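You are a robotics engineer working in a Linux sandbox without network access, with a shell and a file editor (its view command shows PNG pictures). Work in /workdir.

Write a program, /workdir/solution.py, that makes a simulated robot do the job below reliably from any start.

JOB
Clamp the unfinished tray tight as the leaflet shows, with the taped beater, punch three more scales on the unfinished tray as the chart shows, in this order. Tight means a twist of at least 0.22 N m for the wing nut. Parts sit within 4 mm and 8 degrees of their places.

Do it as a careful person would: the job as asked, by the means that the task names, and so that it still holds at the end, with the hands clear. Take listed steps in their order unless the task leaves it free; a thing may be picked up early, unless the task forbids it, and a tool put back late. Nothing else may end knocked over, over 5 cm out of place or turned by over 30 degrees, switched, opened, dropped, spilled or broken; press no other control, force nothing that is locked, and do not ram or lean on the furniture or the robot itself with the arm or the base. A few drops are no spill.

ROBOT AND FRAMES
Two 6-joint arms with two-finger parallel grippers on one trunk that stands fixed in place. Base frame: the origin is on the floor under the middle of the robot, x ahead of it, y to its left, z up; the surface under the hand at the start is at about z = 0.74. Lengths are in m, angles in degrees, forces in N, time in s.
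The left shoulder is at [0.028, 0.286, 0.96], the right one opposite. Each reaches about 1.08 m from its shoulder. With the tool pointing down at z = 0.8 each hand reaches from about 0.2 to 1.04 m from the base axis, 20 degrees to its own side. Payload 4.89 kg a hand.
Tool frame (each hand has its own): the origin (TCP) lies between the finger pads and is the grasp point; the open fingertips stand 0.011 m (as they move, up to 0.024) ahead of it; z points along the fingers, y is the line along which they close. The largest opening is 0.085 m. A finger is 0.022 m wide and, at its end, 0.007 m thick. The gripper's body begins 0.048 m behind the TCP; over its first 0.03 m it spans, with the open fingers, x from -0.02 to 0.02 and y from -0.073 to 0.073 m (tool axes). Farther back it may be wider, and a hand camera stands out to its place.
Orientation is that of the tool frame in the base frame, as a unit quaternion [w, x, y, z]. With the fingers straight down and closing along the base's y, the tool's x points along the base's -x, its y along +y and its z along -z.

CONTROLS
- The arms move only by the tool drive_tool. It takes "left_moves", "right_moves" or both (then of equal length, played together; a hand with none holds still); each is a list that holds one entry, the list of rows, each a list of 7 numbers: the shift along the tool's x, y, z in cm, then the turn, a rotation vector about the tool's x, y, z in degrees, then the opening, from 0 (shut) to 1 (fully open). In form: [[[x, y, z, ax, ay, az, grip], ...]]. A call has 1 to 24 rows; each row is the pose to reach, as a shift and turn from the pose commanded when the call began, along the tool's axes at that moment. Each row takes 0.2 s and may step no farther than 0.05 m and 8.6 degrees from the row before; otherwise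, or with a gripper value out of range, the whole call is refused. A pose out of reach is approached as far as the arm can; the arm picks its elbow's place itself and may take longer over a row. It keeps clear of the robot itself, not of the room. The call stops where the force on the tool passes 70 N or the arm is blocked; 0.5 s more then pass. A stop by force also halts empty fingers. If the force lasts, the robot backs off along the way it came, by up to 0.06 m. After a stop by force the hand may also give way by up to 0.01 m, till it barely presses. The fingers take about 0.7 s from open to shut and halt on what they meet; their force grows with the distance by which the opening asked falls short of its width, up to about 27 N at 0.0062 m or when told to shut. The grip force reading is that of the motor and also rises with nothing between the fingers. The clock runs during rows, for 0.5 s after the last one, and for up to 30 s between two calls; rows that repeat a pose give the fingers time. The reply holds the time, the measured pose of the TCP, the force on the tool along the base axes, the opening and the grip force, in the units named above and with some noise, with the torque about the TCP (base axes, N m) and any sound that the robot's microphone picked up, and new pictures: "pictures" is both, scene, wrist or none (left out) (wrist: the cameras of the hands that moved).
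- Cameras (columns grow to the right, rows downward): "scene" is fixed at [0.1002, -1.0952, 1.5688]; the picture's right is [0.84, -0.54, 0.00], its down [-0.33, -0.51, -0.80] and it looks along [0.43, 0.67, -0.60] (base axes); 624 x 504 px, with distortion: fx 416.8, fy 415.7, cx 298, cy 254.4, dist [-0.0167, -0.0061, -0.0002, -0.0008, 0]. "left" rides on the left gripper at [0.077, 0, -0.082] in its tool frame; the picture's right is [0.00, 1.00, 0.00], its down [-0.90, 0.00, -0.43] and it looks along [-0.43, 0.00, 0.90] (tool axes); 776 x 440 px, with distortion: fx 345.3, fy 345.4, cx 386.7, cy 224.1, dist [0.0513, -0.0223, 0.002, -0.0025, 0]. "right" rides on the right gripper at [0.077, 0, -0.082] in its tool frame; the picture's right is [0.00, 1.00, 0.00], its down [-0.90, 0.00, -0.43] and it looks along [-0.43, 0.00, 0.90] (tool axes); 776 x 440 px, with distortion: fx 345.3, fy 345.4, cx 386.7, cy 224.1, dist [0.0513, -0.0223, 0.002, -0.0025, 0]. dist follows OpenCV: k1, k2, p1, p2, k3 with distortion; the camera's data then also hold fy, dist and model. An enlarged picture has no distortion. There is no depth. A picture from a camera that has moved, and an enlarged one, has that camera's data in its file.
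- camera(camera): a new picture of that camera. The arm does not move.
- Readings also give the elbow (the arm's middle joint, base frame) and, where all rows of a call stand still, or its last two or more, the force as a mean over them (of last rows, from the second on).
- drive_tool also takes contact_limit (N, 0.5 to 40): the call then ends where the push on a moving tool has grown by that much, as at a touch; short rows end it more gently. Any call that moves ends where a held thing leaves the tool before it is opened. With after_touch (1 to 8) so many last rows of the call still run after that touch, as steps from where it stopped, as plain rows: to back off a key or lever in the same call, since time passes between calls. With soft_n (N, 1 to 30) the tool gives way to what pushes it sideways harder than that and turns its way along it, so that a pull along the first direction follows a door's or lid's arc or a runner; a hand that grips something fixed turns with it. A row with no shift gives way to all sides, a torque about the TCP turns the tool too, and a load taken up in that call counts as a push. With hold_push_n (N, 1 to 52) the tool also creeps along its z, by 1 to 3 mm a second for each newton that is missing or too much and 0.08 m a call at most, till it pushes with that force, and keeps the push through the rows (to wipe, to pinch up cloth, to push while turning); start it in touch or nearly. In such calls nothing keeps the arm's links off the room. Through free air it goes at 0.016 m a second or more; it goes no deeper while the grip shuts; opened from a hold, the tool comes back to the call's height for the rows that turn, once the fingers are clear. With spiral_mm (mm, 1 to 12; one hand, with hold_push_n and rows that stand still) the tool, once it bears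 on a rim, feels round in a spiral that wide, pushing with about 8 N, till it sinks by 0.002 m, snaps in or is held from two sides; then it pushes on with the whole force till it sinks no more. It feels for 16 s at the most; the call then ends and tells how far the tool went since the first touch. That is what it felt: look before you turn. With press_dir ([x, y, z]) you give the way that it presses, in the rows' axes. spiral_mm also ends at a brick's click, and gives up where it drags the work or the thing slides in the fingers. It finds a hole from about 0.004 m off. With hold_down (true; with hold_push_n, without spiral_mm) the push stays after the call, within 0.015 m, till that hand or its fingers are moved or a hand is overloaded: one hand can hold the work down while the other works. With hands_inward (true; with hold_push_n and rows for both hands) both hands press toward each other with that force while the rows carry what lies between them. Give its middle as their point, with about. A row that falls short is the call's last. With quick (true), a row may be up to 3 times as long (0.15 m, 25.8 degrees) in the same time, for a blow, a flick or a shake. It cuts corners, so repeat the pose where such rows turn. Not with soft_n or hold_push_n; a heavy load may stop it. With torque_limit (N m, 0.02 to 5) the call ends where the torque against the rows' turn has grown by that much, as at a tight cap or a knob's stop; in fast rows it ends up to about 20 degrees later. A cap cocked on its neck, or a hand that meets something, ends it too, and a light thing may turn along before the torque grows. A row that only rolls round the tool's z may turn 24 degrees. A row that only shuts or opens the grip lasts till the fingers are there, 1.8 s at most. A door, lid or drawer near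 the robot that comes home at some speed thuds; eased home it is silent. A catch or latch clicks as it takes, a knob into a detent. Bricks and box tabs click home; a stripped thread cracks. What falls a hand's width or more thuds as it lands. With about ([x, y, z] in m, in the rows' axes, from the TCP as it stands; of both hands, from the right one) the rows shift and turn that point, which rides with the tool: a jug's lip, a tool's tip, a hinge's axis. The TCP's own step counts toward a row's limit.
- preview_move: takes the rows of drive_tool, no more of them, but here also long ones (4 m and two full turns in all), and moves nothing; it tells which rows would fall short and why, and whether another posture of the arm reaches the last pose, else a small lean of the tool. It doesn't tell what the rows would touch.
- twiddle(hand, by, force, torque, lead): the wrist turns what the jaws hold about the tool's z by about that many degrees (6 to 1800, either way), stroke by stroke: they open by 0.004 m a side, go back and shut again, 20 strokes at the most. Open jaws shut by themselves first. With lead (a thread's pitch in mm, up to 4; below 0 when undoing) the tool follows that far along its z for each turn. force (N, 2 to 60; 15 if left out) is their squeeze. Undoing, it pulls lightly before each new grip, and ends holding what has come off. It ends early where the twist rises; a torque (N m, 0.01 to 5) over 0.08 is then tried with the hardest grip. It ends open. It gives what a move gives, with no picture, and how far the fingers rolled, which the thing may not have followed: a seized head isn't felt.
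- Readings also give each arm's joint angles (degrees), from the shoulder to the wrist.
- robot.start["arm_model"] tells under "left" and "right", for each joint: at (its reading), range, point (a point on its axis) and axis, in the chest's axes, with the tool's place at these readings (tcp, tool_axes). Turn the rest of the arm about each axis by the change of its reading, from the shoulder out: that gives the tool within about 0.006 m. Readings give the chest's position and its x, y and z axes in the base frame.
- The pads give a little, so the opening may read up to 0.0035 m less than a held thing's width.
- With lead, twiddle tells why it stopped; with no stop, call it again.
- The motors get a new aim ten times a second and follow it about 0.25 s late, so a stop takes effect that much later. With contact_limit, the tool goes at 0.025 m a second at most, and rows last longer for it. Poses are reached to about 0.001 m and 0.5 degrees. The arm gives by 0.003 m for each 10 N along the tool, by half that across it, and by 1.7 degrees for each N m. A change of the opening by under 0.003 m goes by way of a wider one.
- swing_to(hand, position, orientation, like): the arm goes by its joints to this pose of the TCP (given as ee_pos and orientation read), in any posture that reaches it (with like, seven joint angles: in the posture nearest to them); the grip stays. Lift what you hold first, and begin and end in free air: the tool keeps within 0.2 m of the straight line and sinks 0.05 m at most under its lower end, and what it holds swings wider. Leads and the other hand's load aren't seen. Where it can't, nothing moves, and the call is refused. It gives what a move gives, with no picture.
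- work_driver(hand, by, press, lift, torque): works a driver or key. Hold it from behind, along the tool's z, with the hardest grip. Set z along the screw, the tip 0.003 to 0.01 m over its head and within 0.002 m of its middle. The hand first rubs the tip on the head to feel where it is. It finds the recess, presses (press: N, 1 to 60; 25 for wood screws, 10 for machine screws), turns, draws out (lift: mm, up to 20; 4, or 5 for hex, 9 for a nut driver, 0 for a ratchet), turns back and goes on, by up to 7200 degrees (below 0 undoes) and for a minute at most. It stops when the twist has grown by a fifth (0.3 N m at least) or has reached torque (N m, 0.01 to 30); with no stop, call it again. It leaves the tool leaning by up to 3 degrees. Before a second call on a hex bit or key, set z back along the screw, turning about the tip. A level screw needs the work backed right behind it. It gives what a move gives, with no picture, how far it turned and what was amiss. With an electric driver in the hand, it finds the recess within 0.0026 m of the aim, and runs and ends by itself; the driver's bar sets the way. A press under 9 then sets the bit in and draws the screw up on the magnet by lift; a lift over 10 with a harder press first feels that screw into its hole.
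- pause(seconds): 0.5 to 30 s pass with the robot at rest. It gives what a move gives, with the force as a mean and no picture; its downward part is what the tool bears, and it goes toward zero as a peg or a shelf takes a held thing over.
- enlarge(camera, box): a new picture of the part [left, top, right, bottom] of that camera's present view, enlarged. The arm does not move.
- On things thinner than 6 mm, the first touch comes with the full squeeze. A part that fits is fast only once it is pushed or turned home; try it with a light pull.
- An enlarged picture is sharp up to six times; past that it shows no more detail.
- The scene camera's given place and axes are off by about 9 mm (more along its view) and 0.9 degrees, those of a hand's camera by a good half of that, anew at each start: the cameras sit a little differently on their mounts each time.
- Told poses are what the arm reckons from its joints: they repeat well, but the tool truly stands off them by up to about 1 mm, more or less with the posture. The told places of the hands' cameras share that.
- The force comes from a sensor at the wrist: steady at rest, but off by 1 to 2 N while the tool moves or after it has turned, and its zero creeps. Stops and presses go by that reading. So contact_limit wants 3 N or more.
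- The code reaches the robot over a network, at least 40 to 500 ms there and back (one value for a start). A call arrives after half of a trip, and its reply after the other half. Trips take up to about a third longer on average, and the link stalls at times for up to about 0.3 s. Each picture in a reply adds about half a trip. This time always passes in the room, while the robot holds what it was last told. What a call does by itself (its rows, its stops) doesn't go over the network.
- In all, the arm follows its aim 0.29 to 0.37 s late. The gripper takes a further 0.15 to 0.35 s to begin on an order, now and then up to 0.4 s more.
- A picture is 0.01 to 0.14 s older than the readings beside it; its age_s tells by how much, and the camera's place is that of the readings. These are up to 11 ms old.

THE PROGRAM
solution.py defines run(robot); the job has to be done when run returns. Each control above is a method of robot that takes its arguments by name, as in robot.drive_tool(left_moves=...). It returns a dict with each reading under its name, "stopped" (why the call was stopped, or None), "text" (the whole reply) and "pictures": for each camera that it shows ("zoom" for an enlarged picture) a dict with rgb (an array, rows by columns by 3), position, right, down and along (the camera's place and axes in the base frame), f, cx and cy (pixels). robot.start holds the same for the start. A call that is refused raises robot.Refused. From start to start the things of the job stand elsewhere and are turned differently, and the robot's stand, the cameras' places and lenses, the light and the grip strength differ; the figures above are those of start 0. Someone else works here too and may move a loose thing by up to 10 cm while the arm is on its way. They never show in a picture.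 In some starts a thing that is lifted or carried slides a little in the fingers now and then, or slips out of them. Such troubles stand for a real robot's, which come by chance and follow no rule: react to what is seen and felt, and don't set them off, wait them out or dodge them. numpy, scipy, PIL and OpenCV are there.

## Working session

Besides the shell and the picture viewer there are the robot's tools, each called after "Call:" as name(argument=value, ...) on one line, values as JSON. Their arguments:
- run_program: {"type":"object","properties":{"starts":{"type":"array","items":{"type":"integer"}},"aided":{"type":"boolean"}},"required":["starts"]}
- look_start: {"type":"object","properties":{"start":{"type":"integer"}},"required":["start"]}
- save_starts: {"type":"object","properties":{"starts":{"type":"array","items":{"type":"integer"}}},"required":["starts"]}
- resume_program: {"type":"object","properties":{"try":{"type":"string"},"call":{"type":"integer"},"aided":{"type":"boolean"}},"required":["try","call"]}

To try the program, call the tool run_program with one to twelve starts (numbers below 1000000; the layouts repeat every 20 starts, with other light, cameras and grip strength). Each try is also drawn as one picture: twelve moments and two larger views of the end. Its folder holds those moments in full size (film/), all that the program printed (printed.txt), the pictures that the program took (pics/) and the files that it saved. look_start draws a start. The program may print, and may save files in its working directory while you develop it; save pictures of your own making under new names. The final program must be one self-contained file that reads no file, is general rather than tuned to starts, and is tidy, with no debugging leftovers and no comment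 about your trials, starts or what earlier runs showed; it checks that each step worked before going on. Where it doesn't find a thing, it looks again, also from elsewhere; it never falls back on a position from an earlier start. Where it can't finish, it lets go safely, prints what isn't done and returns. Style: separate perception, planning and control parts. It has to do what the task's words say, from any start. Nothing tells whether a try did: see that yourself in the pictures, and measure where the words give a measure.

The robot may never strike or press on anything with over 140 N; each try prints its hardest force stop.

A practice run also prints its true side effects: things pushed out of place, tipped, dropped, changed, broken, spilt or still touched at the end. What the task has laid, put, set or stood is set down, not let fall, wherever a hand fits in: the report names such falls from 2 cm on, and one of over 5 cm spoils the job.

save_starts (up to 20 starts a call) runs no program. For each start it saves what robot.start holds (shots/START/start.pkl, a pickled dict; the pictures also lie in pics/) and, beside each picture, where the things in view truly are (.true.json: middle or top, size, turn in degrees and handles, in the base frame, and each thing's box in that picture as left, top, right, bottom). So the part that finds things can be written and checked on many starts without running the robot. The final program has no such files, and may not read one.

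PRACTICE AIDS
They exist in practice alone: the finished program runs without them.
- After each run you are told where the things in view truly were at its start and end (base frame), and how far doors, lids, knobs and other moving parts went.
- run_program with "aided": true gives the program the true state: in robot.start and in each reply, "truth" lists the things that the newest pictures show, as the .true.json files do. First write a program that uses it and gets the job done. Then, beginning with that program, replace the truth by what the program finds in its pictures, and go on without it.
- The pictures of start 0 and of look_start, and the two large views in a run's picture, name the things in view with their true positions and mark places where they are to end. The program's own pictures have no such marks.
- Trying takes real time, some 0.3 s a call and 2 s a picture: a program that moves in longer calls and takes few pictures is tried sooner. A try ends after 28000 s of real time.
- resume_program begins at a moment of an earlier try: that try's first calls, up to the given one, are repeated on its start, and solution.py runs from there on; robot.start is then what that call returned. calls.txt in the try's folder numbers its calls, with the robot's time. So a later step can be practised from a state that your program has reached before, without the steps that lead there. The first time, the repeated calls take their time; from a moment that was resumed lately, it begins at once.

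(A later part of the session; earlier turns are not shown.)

View /workdir/view/a.png

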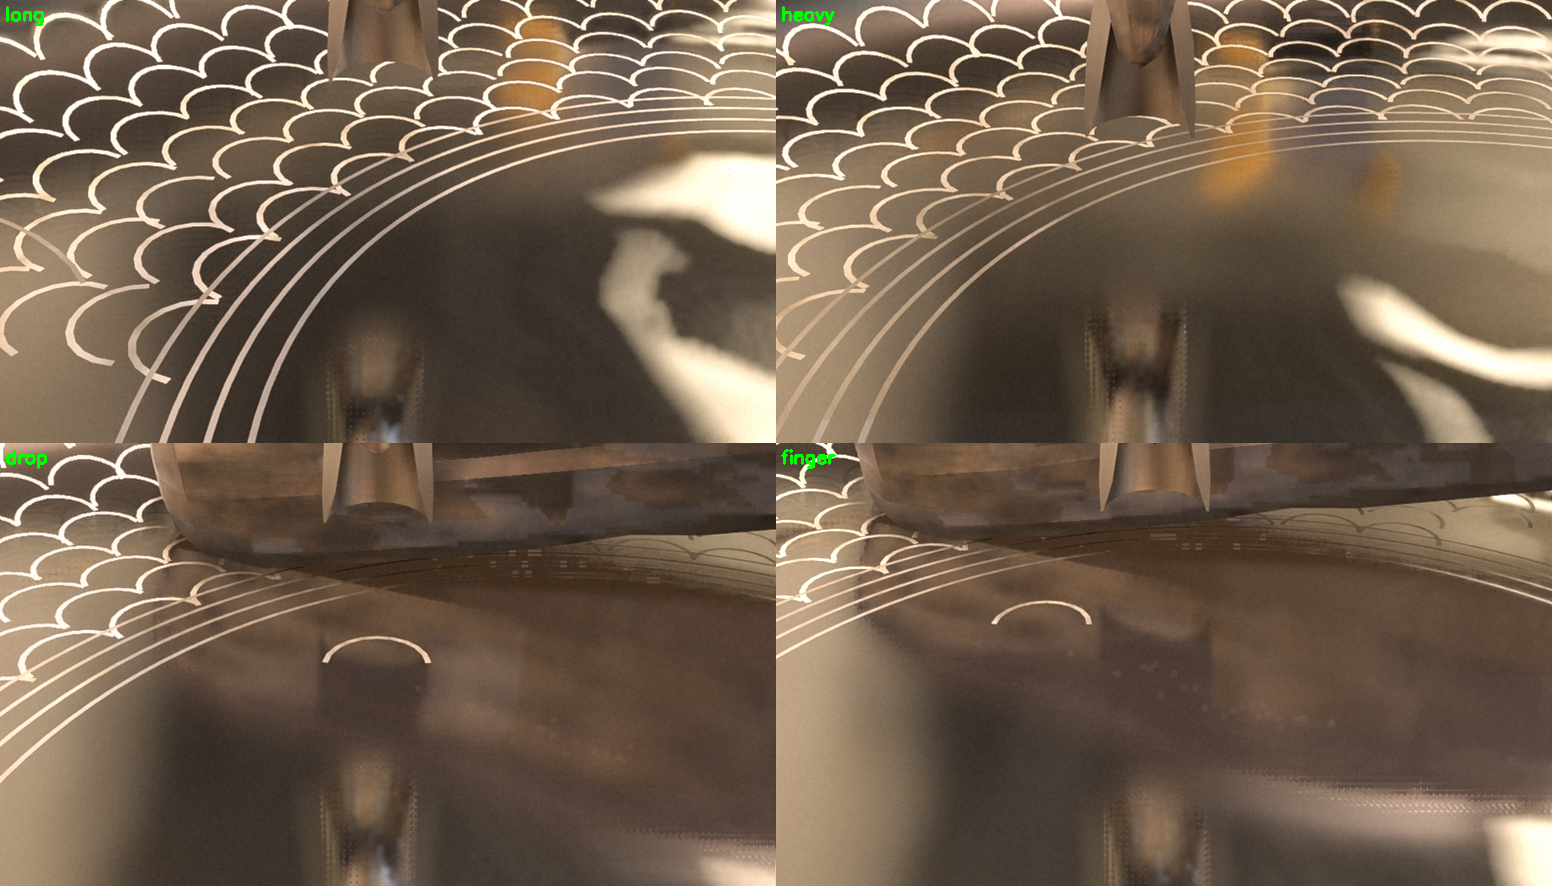

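```bash
cd /workdir; cat dev/ctl0.py dev/pun0.py
```

```text
import numpy as np, cv2, pickle
from scipy.spatial.transform import Rotation as Rot
np.set_printoptions(precision=4,suppress=True,linewidth=150)
def rot(axis,deg): return Rot.from_rotvec(np.asarray(axis,float)*np.radians(deg)).as_matrix()
X,Y,Z=np.eye(3)
def hd(a): return np.array([np.cos(np.radians(a)),np.sin(np.radians(a)),0])
def wrap(a,p=360): return (a+p/2)%p-p/2
DOWN=np.diag([-1.,1,-1])
def att(yaw,lean=0,toward=None):
    t=yaw if toward is None else toward
    return rot(hd(t-90),lean)@rot(Z,yaw)@DOWN
def q2R(q): return Rot.from_quat([q[1],q[2],q[3],q[0]]).as_matrix()
def R2q(R):
    q=Rot.from_matrix(R).as_quat(); return [float(q[3]),float(q[0]),float(q[1]),float(q[2])]
CAM=np.array([0.077,0,-0.082])
BASE={'left':np.array([.06,.42,.96]),'right':np.array([.06,-.42,.96])}
def split(h,p,R):
    ax=np.cross(-Z,R[:,2]); s=np.linalg.norm(ax); sw=ax/max(s,1e-9)*np.arctan2(s,-R[2,2])
    T=Rot.from_rotvec(sw).as_matrix().T@R@DOWN
    W=p-0.242*R[:,2]-BASE[h]; psi=np.degrees(np.arctan2(W[1],W[0])+(1 if h=='left' else -1)*np.arcsin(min(1,.134/np.hypot(*W[:2]))))
    return np.r_[p,np.degrees(sw[:2]),psi+wrap(np.degrees(np.arctan2(T[1,0],T[0,0]))-psi)]
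def join(s): return s[:3],Rot.from_rotvec([s[3],s[4],0],degrees=True).as_matrix()@rot(Z,s[5])@DOWN
class Rig:
    def __init__(s,robot): s.r=robot; s.last=robot.start; s.out={}
    def save(s): pickle.dump(s.out,open('o.pkl','wb'))
    def truth(s,*names,cam='scene'):
        for t in s.r.camera(camera=cam)['truth']:
            if any(n in t['name'] for n in names): print('  T',t['name'],t['centre'],t['yaw'],t['tilt'],t['foot_top_z'])
    def scene(s,name,P,k=5):
        c=s.r.start['pictures'].get('scene') or s.r.camera(camera='scene')['pictures']['scene']
        d=np.array(P)-c['position']; z=d@c['along']; u,v=c['cx']+c['f']*(d@c['right'])/z, c['cy']+c['f']*(d@c['down'])/z
        w,h=312/k,252/k
        s.out[name]=s.r.enlarge(camera='scene',box=[int(u-w),int(v-h),int(u+w),int(v+h)])['pictures']['zoom']
class Arm:
    def __init__(s,rig,h,grip=None): s.g=rig; s.h=h; s.grip=min(1,rig.last[h+'_width']/.085) if grip is None else grip
    p=property(lambda s:np.array(s.g.last[s.h+'_ee_pos'])); R=property(lambda s:q2R(s.g.last[s.h+'_orientation']))
    F=property(lambda s:np.array(s.g.last[s.h+'_ft_force'])); T=property(lambda s:np.array(s.g.last[s.h+'_ft_torque'])); w=property(lambda s:s.g.last[s.h+'_width'])
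    def say(s,tag):
        L=s.g.last; ex=[l for l in L['text'].split('\n') if not l.startswith(('time_s','left_','right_','chest','left joints','right joints','hardest press','stops so far'))]
        print(tag,L['time_s'],s.p,split(s.h,s.p,s.R)[3:].round(1),'F',s.F,'T',s.T,'w',s.w,L[s.h+'_grip_force'],*[e[:90] for e in ex])
    def rows(s,poses):
        p0,R0=s.p,s.R
        return [[float(x) for x in (*(R0.T@(p-p0)*100),*Rot.from_matrix(R0.T@R).as_rotvec(degrees=True),s.grip)] for p,R in poses]
    def raw(s,rows,**kw):
        s.g.last=s.g.r.drive_tool(**{s.h+'_moves':[[[float(x) for x in r] for r in rows]]},**kw); return s.g.last['stopped']
    def play(s,poses,**kw):
        for i in range(0,len(poses),22):
            if s.raw(s.rows(poses[i:i+22]),**kw):
                if not kw: s.say('STOP')
                return s.g.last['stopped']
    def move(s,p=None,R=None,step=0.04,astep=7,hold=0,**kw):
        a=split(s.h,s.p,s.R); b=split(s.h,s.p if p is None else np.array(p,float),s.R if R is None else R)
        n=max(1,int(np.ceil(max(np.linalg.norm((b-a)[:3])/step,np.linalg.norm((b-a)[3:])/astep))))
        w=np.ones(n) if n<2 or kw else np.r_[.33,.67,np.ones(n-2),.67,.33]
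        t=np.cumsum(w)/w.sum()
        st=s.play([join(a+(b-a)*k) for k in list(t)+[1]*hold],**kw)
        if not st and not kw and np.linalg.norm(s.p-b[:3])>0.008: s.say('SHORT')
        return st
    def jaw(s,w): s.grip=min(1,w/.085); s.raw([[0]*6+[s.grip]])
    def pause(s,t=0.5): s.g.last=s.g.r.pause(seconds=t)
    def look(s,target,dist,yaw=0,pitch=0):
        R=att(yaw,pitch-25.5); s.move(np.array(target)-R@[-0.431,0,0.902]*dist-R@CAM,R,hold=1)
    def shot(s,name,P,k):
        c=s.R.T@(np.array(P)-s.p)-CAM; z=c@[-.431,0,.902]; u=386.7+345.3*c[1]/z; v=224.1+345.3*(c@[-.902,0,-.431])/z
        w,hh=388/k,220/k; u=min(max(u,w),776-w); v=min(max(v,hh),440-hh)
        r=s.g.r.enlarge(camera=s.h,box=[int(u-w),int(v-hh),int(u+w),int(v+hh)]); pic=r['pictures']['zoom']; pic['ee']=(s.p,s.R); s.g.out[name]=pic
        return r
def get(g,name,near=None,cam='scene'):
    c=[t for t in g.r.camera(camera=cam)['truth'] if name in t['name']]
    if near is not None: c.sort(key=lambda t:np.linalg.norm(np.array(t['centre'][:2])-near[:2]))
    return np.r_[c[0]['centre'][:2],0],c[0]['yaw']
def at(h,P,back=0): R=att(h,55); return P-R[:,2]*(.012+back),R
def setup(robot):
    g=Rig(robot); L=Arm(g,'left'); A=Arm(g,'right')
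    L.move([.35,.55,1.1],DOWN)
    c,y=np.array([.524,.15,0]),-8; gp=c+hd(y)*.015
    A.grip=.9; A.move(gp+Z*1.0,att(y)); A.move(gp+Z*.765,step=.02,hold=1); A.jaw(0)
    A.move(gp+Z*1.0,step=.02)
    A.move([.55,-.45,1.0],att(140),step=.03,astep=5); g.truth('beater',cam='right')
    P=np.array([.640,.03,.808])
    L.grip=.4; p,R=at(-45,P,.05); L.move(p+Z*.1,R); L.move(p,R); L.move(*at(-45,P),step=.01,hold=1); L.jaw(0)
    L.play([at(h,P+Z*.004) for h in np.linspace(-45,-90,10)]+[at(-90,P+Z*.001)]); L.jaw(.03)
    L.play([at(h,P) for h in np.linspace(-90,-45,8)]); L.jaw(0)
    L.move(L.p+Z*.05,step=.01); L.move(L.p+Z*.1)
    B=np.array([.455,-.131,0]); az=-131.6; T=B+hd(az)*.091+Z*.7973
    L.move(*at(az,T+Z*.16)); L.move(*at(az,T+Z*.09),hold=1); L.say('hover'); g.truth('punch','tray',cam='left')
    return g,L,A,B
def level(A):
    p=np.array([.62,-.5,.98]); A.move(p,att(140)); p[2]=.85; A.move(p); p[2]=.7645; A.move(p,step=.015,hold=1); p[2]=.98; A.move(p)
def swing(A,p,yaw,path):
    # path: (height of TCP over contact, head-up pitch deg)
    ps=[(p+Z*h,att(yaw,a)) for h,a in path]
    A.move(*ps[0],hold=1); A.raw(A.rows(ps[1:]),quick=True)
```

```bash
cd /workdir; sed -n '/^def run/,$p' solution.py; cat runs/029_start8/printed.txt | cut -c1-260; ls runs/029_start8
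```

```text
def run(robot):
    g,L,A,B=setup(robot)
    def place(T):
        T=np.r_[T,.795]; az=-90
        L.move(*at(az,T+Z*.1),hold=1); L.move(L.p-Z*.044,step=.002,contact_limit=3); L.move(L.p-Z*.001)
        return T
    def see(T,n): g.truth('beater','punch'); L.move(L.p+Z*.02,hold=1); L.shot(n,T,3)
    def regrip(off):
        p=np.array([.55,-.55,1]); A.move(A.p+Z*.05); A.move(p,att(20)); p[2]=.85; A.move(p); p[2]=.767; A.move(p,step=.015); A.jaw(.08); c,y=get(g,'beater',cam='right'); A.move(c+hd(y)*off+Z*.762,att(y),hold=1); A.jaw(0); A.move(A.p+Z*.3,step=.025); g.truth('beater',cam='right')
    def swing(p,yaw,path):
        ps=[(p+Z*h,att(yaw,a)) for h,a in path]
        A.move(*ps[0],step=.025,hold=1); g.truth('beater',cam='right'); t=g.last['time_s']; A.raw(A.rows(ps[1:]),quick=True); print(len(ps)-1,g.last['time_s']-t); A.say('hit')
    regrip(-.03); T=place([.51,-.17]); p=T-hd(15)*.18; p[2]=.913
    swing(p,15,[(.28,44),(.135,20),(-.01,-4),(-.04,-28),(.1,-10)]); see(T,'long')
    regrip(.06); T=place([.495,-.17]); p=T-hd(0)*.045-Y*.005; p[2]=.913
    swing(p,0,[(.245,0),(.1,0),(-.045,0),(-.03,0),(.1,0)]); see(T,'heavy')
    regrip(.02); T=place([.48,-.17]); p=T-hd(0)*.08-Y*.008; p[2]=1.3
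    A.move(p,att(0),hold=2); g.truth('beater',cam='right'); A.jaw(.085); A.say('drop'); print(g.last['text'][-300:]); see(T,'drop')
    A.jaw(0); R=att(90,15)
    T=place([.465,-.16]); p=T.copy(); p[2]=.93; A.move(p+Z*.1,R); A.move(p-Y*.006); A.move(A.p-Z*.04,step=.002,contact_limit=5); A.say('touch'); q=A.p+Z*.1
    A.move(q,hold=1); A.raw(A.rows([(q-Z*.13,R)]*2+[(q,R)]),quick=True); A.say('hit'); A.move(q); see(T,'finger')
    g.save()
  T taped beater [0.562, -0.459, 0.988] 140.0 2 [0.968, 1.008]
hover 741.2 [ 0.4011 -0.1914  0.8948] [ -40.9   36.5 -132. ] F [-1.2 -2.9  1.5] T [-0.07  0.01 -0.12] w 0.0122 27.7
  T unfinished tray [0.455, -0.131, 0.805] -89.0 0 [0.784, 0.826]
  T orange punch [0.396, -0.198, 0.875] -132.0 2 [0.827, 0.923]
  T taped beater [0.535, -0.555, 1.055] 20.0 0 [1.039, 1.07]
  T taped beater [0.364, -0.209, 1.203] 15.0 40 [1.077, 1.329]
4 2.0
hit 779.1 [ 0.3367 -0.2164  1.0113] [-2.6 10.  14.6] F [-1.5  0.2 -3.3] T [ 0.   -0.12  0.  ] w 0.0469 27.5
  T taped beater [0.356, -0.211, 1.011] 15.0 12 [0.958, 1.064]
  T orange punch [0.51, -0.168, 0.843] -90.0 2 [0.795, 0.891]
  T taped beater [0.573, -0.539, 1.053] 20.0 2 [1.033, 1.074]
  T taped beater [0.389, -0.175, 1.15] 0.0 1 [1.13, 1.169]
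4 1.6999999999999318
hit 815.3 [ 0.4548 -0.1743  0.9069] [-0.3  1.3 -0.1] F [-2.1 -0.5  1.2] T [ 0.08  0.06 -0.02] w 0.0469 27.1 stopped in row 4 (right hand): the force on the tool passed its limit at 70 N (the reading
  T taped beater [0.397, -0.174, 0.881] 0.0 21 [0.801, 0.96]
  T orange punch [0.496, -0.167, 0.843] -90.0 3 [0.795, 0.891]
SHORT 818.8 [ 0.4557 -0.1737  0.9556] [-0.3  1.3 -0.2] F [-0.4  0.1 -4.3] T [ 0.   -0.31  0.  ] w 0.0469 27.2
  T taped beater [0.495, -0.572, 1.055] 20.0 0 [1.039, 1.07]
  T taped beater [0.381, -0.177, 1.293] 1.0 0 [1.277, 1.309]
drop 851.5 [ 0.4011 -0.1773  1.3   ] [-0.2  0.1  0.1] F [-0.6  0.2 -0.3] T [-0.01 -0.13 -0.02] w 0.0853 0.0 heard: thud, thud
elbow: [-0.0, -0.431, 1.381]
right joints allow a turn about the tool's z of: [150.0, -190.0]
chest position: [-0.0001, 0.0, 0.9599]
chest axes: [[1.0, 0.0, 0.0], [0.0, 1.0, 0.0], [0.0, 0.0, 1.0]]
heard: thud, thud
hardest press of base, trunk or arm so far: 83 N
stops so far: 2, the hardest at 70 N
  T taped beater [0.341, -0.196, 0.835] -8.0 11 [0.79, 0.881]
  T orange punch [0.48, -0.169, 0.843] -90.0 3 [0.795, 0.891]
touch 873.5 [ 0.4656 -0.1667  0.9139] [15.   0.1 89.9] F [-0.5 -0.5  0.7] T [ 0.05 -0.12 -0.03] w 0.0 17.9 stopped in row 11 (right hand): the force on the tool changed by as much as was asked; the
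hit 876.8 [ 0.4676 -0.1659  0.914 ] [15.   1.1 90. ] F [-0.7 -0.9  2.4] T [-0.01 -0.06 -0.01] w 0.0 16.5 stopped in row 3 (right hand): the force on the tool passed its limit at 70 N (the reading
  T taped beater [0.341, -0.196, 0.835] -8.0 11 [0.79, 0.881]
  T orange punch [0.465, -0.158, 0.843] -90.0 4 [0.795, 0.891]
calls.txt
film
film.png
o.pkl
pics
printed.txt
solution.py
```

```bash
cd /workdir; cat dev/pk.py; python dev/pk.py runs/029_start8/o.pkl o 2; ls view | tail -3; cat shots/8/pics/000_scene.true.json 2>/dev/null | head -60; ls shots/8 shots/8/*; ls -la --time-style=full-iso runs | tail -40
```

```text
# pk.py pkl out cols names...
import sys,cv2,numpy as np,pickle
d=pickle.load(open(sys.argv[1],'rb'));out,cols=sys.argv[2],int(sys.argv[3])
names=sys.argv[4:] or list(d)
ims=[]
for n in names:
    i=np.ascontiguousarray(d[n]['rgb'][::-1,::-1,::-1]) if d[n]['rgb'].shape[0]<480 else np.ascontiguousarray(d[n]['rgb'][...,::-1])
    cv2.putText(i,n,(5,20),0,0.6,(0,255,0),2); ims.append(i)
H=max(i.shape[0] for i in ims);W=max(i.shape[1] for i in ims)
ims=[cv2.copyMakeBorder(i,0,H-i.shape[0],0,W-i.shape[1],0) for i in ims]
while len(ims)%cols: ims.append(ims[0]*0)
m=np.vstack([np.hstack(ims[i:i+cols]) for i in range(0,len(ims),cols)])
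if m.shape[1]>1600: m=cv2.resize(m,None,fx=1600/m.shape[1],fy=1600/m.shape[1],interpolation=cv2.INTER_AREA)
cv2.imwrite('view/'+out+'.png',m)
scenes1.png
scenes2.png
scenes3.png
{"time_s": 0.0, "things": [{"name": "ring pad", "centre": [0.694, -0.155, 0.747], "size": [0.183, 0.183, 0.014], "yaw": -172.0, "tilt": 0, "foot_top_z": [0.74, 0.754], "box": [241, 213, 303, 258]}, {"name": "unfinished tray", "centre": [0.729, -0.612, 0.761], "size": [0.322, 0.322, 0.042], "yaw": -92.0, "tilt": 0, "foot_top_z": [0.74, 0.782], "box": [306, 283, 444, 400]}, {"name": "clamp strap", "centre": [0.304, -0.046, 0.746], "size": [0.066, 0.024, 0.012], "yaw": -41.0, "tilt": 0, "foot_top_z": [0.74, 0.752], "box": [119, 253, 145, 265]}, {"name": "clamp strap", "centre": [0.349, -0.402, 0.746], "size": [0.066, 0.024, 0.012], "yaw": -36.0, "tilt": 0, "foot_top_z": [0.74, 0.752], "box": [178, 339, 207, 352]}, {"name": "wing nut", "centre": [0.294, 0.052, 0.753], "size": [0.046, 0.021, 0.026], "yaw": 45.0, "tilt": 0, "foot_top_z": [0.74, 0.766], "box": [113, 229, 124, 242]}, {"name": "wing nut", "centre": [0.454, -0.404, 0.753], "size": [0.046, 0.021, 0.026], "yaw": 147.0, "tilt": 0, "foot_top_z": [0.74, 0.766], "box": [223, 323, 241, 333]}, {"name": "taped beater", "centre": [0.524, 0.15, 0.755], "size": [0.358, 0.047, 0.03], "yaw": -8.0, "tilt": 0, "foot_top_z": [0.74, 0.77], "box": [124, 176, 236, 213]}, {"name": "orange punch", "centre": [0.639, 0.03, 0.796], "size": [0.013, 0.013, 0.096], "yaw": 0.0, "tilt": 2, "foot_top_z": [0.748, 0.844], "box": [224, 179, 231, 196]}, {"name": "clamping leaflet", "centre": [0.914, -0.184, 0.873], "size": [0.42, 0.193, 0.265], "yaw": -90.0, "tilt": 0, "foot_top_z": [0.74, 1.005], "box": [280, 106, 411, 272]}]}shots/8/start.pkl

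shots/8:
pics
start.pkl

shots/8/pics:
000_left.json
000_left.png
000_left.true.json
000_right.json
000_right.png
000_right.true.json
000_scene.json
000_scene.png
000_scene.true.json
total 152
drwxr-xr-x 38 agent agent 4096 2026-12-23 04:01:36.551508254 +0000 .
drwxr-xr-x  8 agent agent 4096 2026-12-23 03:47:17.229425209 +0000 ..
drwxr-xr-x  4 agent agent 4096 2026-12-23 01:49:46.395863491 +0000 002_start4
drwxr-xr-x  4 agent agent 4096 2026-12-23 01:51:04.851859967 +0000 003_start8
drwxr-xr-x  4 agent agent 4096 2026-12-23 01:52:36.579855848 +0000 004_start0
drwxr-xr-x  4 agent agent 4096 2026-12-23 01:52:16.519856749 +0000 004_start1
drwxr-xr-x  4 agent agent 4096 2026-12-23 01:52:14.779856827 +0000 004_start2
drwxr-xr-x  4 agent agent 4096 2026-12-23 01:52:14.471856841 +0000 004_start3
drwxr-xr-x  4 agent agent 4096 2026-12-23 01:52:10.875857002 +0000 004_start5
drwxr-xr-x  4 agent agent 4096 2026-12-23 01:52:34.147855957 +0000 004_start8
drwxr-xr-x  4 agent agent 4096 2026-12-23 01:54:24.559850999 +0000 005_start8
drwxr-xr-x  4 agent agent 4096 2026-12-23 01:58:11.203840820 +0000 006_start11
drwxr-xr-x  4 agent agent 4096 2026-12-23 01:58:08.583840938 +0000 006_start2
drwxr-xr-x  4 agent agent 4096 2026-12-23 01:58:03.787841153 +0000 006_start5
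drwxr-xr-x  4 agent agent 4096 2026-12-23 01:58:12.195840776 +0000 006_start8
drwxr-xr-x  4 agent agent 4096 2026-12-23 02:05:43.075820527 +0000 007_start8
drwxr-xr-x  4 agent agent 4096 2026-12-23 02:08:23.211813336 +0000 008_start8
drwxr-xr-x  4 agent agent 4096 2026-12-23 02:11:00.891806255 +0000 009_start8
drwxr-xr-x  4 agent agent 4096 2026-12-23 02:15:58.703792880 +0000 010_start8
drwxr-xr-x  4 agent agent 4096 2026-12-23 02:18:17.915786628 +0000 011_start8
drwxr-xr-x  4 agent agent 4096 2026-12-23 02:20:24.767780931 +0000 012_start8
drwxr-xr-x  4 agent agent 4096 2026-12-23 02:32:38.151747996 +0000 013_start8
drwxr-xr-x  4 agent agent 4096 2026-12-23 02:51:24.703697404 +0000 014_start8
drwxr-xr-x  4 agent agent 4096 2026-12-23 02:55:08.019687375 +0000 015_start8
drwxr-xr-x  4 agent agent 4096 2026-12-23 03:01:30.871670181 +0000 016_start8
drwxr-xr-x  4 agent agent 4096 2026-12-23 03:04:01.315663425 +0000 017_start8
drwxr-xr-x  4 agent agent 4096 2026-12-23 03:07:39.587653623 +0000 018_start8
drwxr-xr-x  4 agent agent 4096 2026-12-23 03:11:45.095642597 +0000 019_start8
drwxr-xr-x  4 agent agent 4096 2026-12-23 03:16:40.891629314 +0000 020_start8
drwxr-xr-x  4 agent agent 4096 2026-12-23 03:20:58.079617763 +0000 021_start8
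drwxr-xr-x  4 agent agent 4096 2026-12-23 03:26:59.351601539 +0000 022_start8
drwxr-xr-x  4 agent agent 4096 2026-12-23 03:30:20.031592527 +0000 023_start8
drwxr-xr-x  4 agent agent 4096 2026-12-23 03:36:15.527576562 +0000 024_start8
drwxr-xr-x  4 agent agent 4096 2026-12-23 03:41:45.007561765 +0000 025_start8
drwxr-xr-x  4 agent agent 4096 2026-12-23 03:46:46.011548248 +0000 026_start8
drwxr-xr-x  4 agent agent 4096 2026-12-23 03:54:17.151527987 +0000 027_start8
drwxr-xr-x  4 agent agent 4096 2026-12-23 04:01:03.711509729 +0000 028_start8
drwxr-xr-x  4 agent agent 4096 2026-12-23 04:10:04.971485422 +0000 029_start8
```

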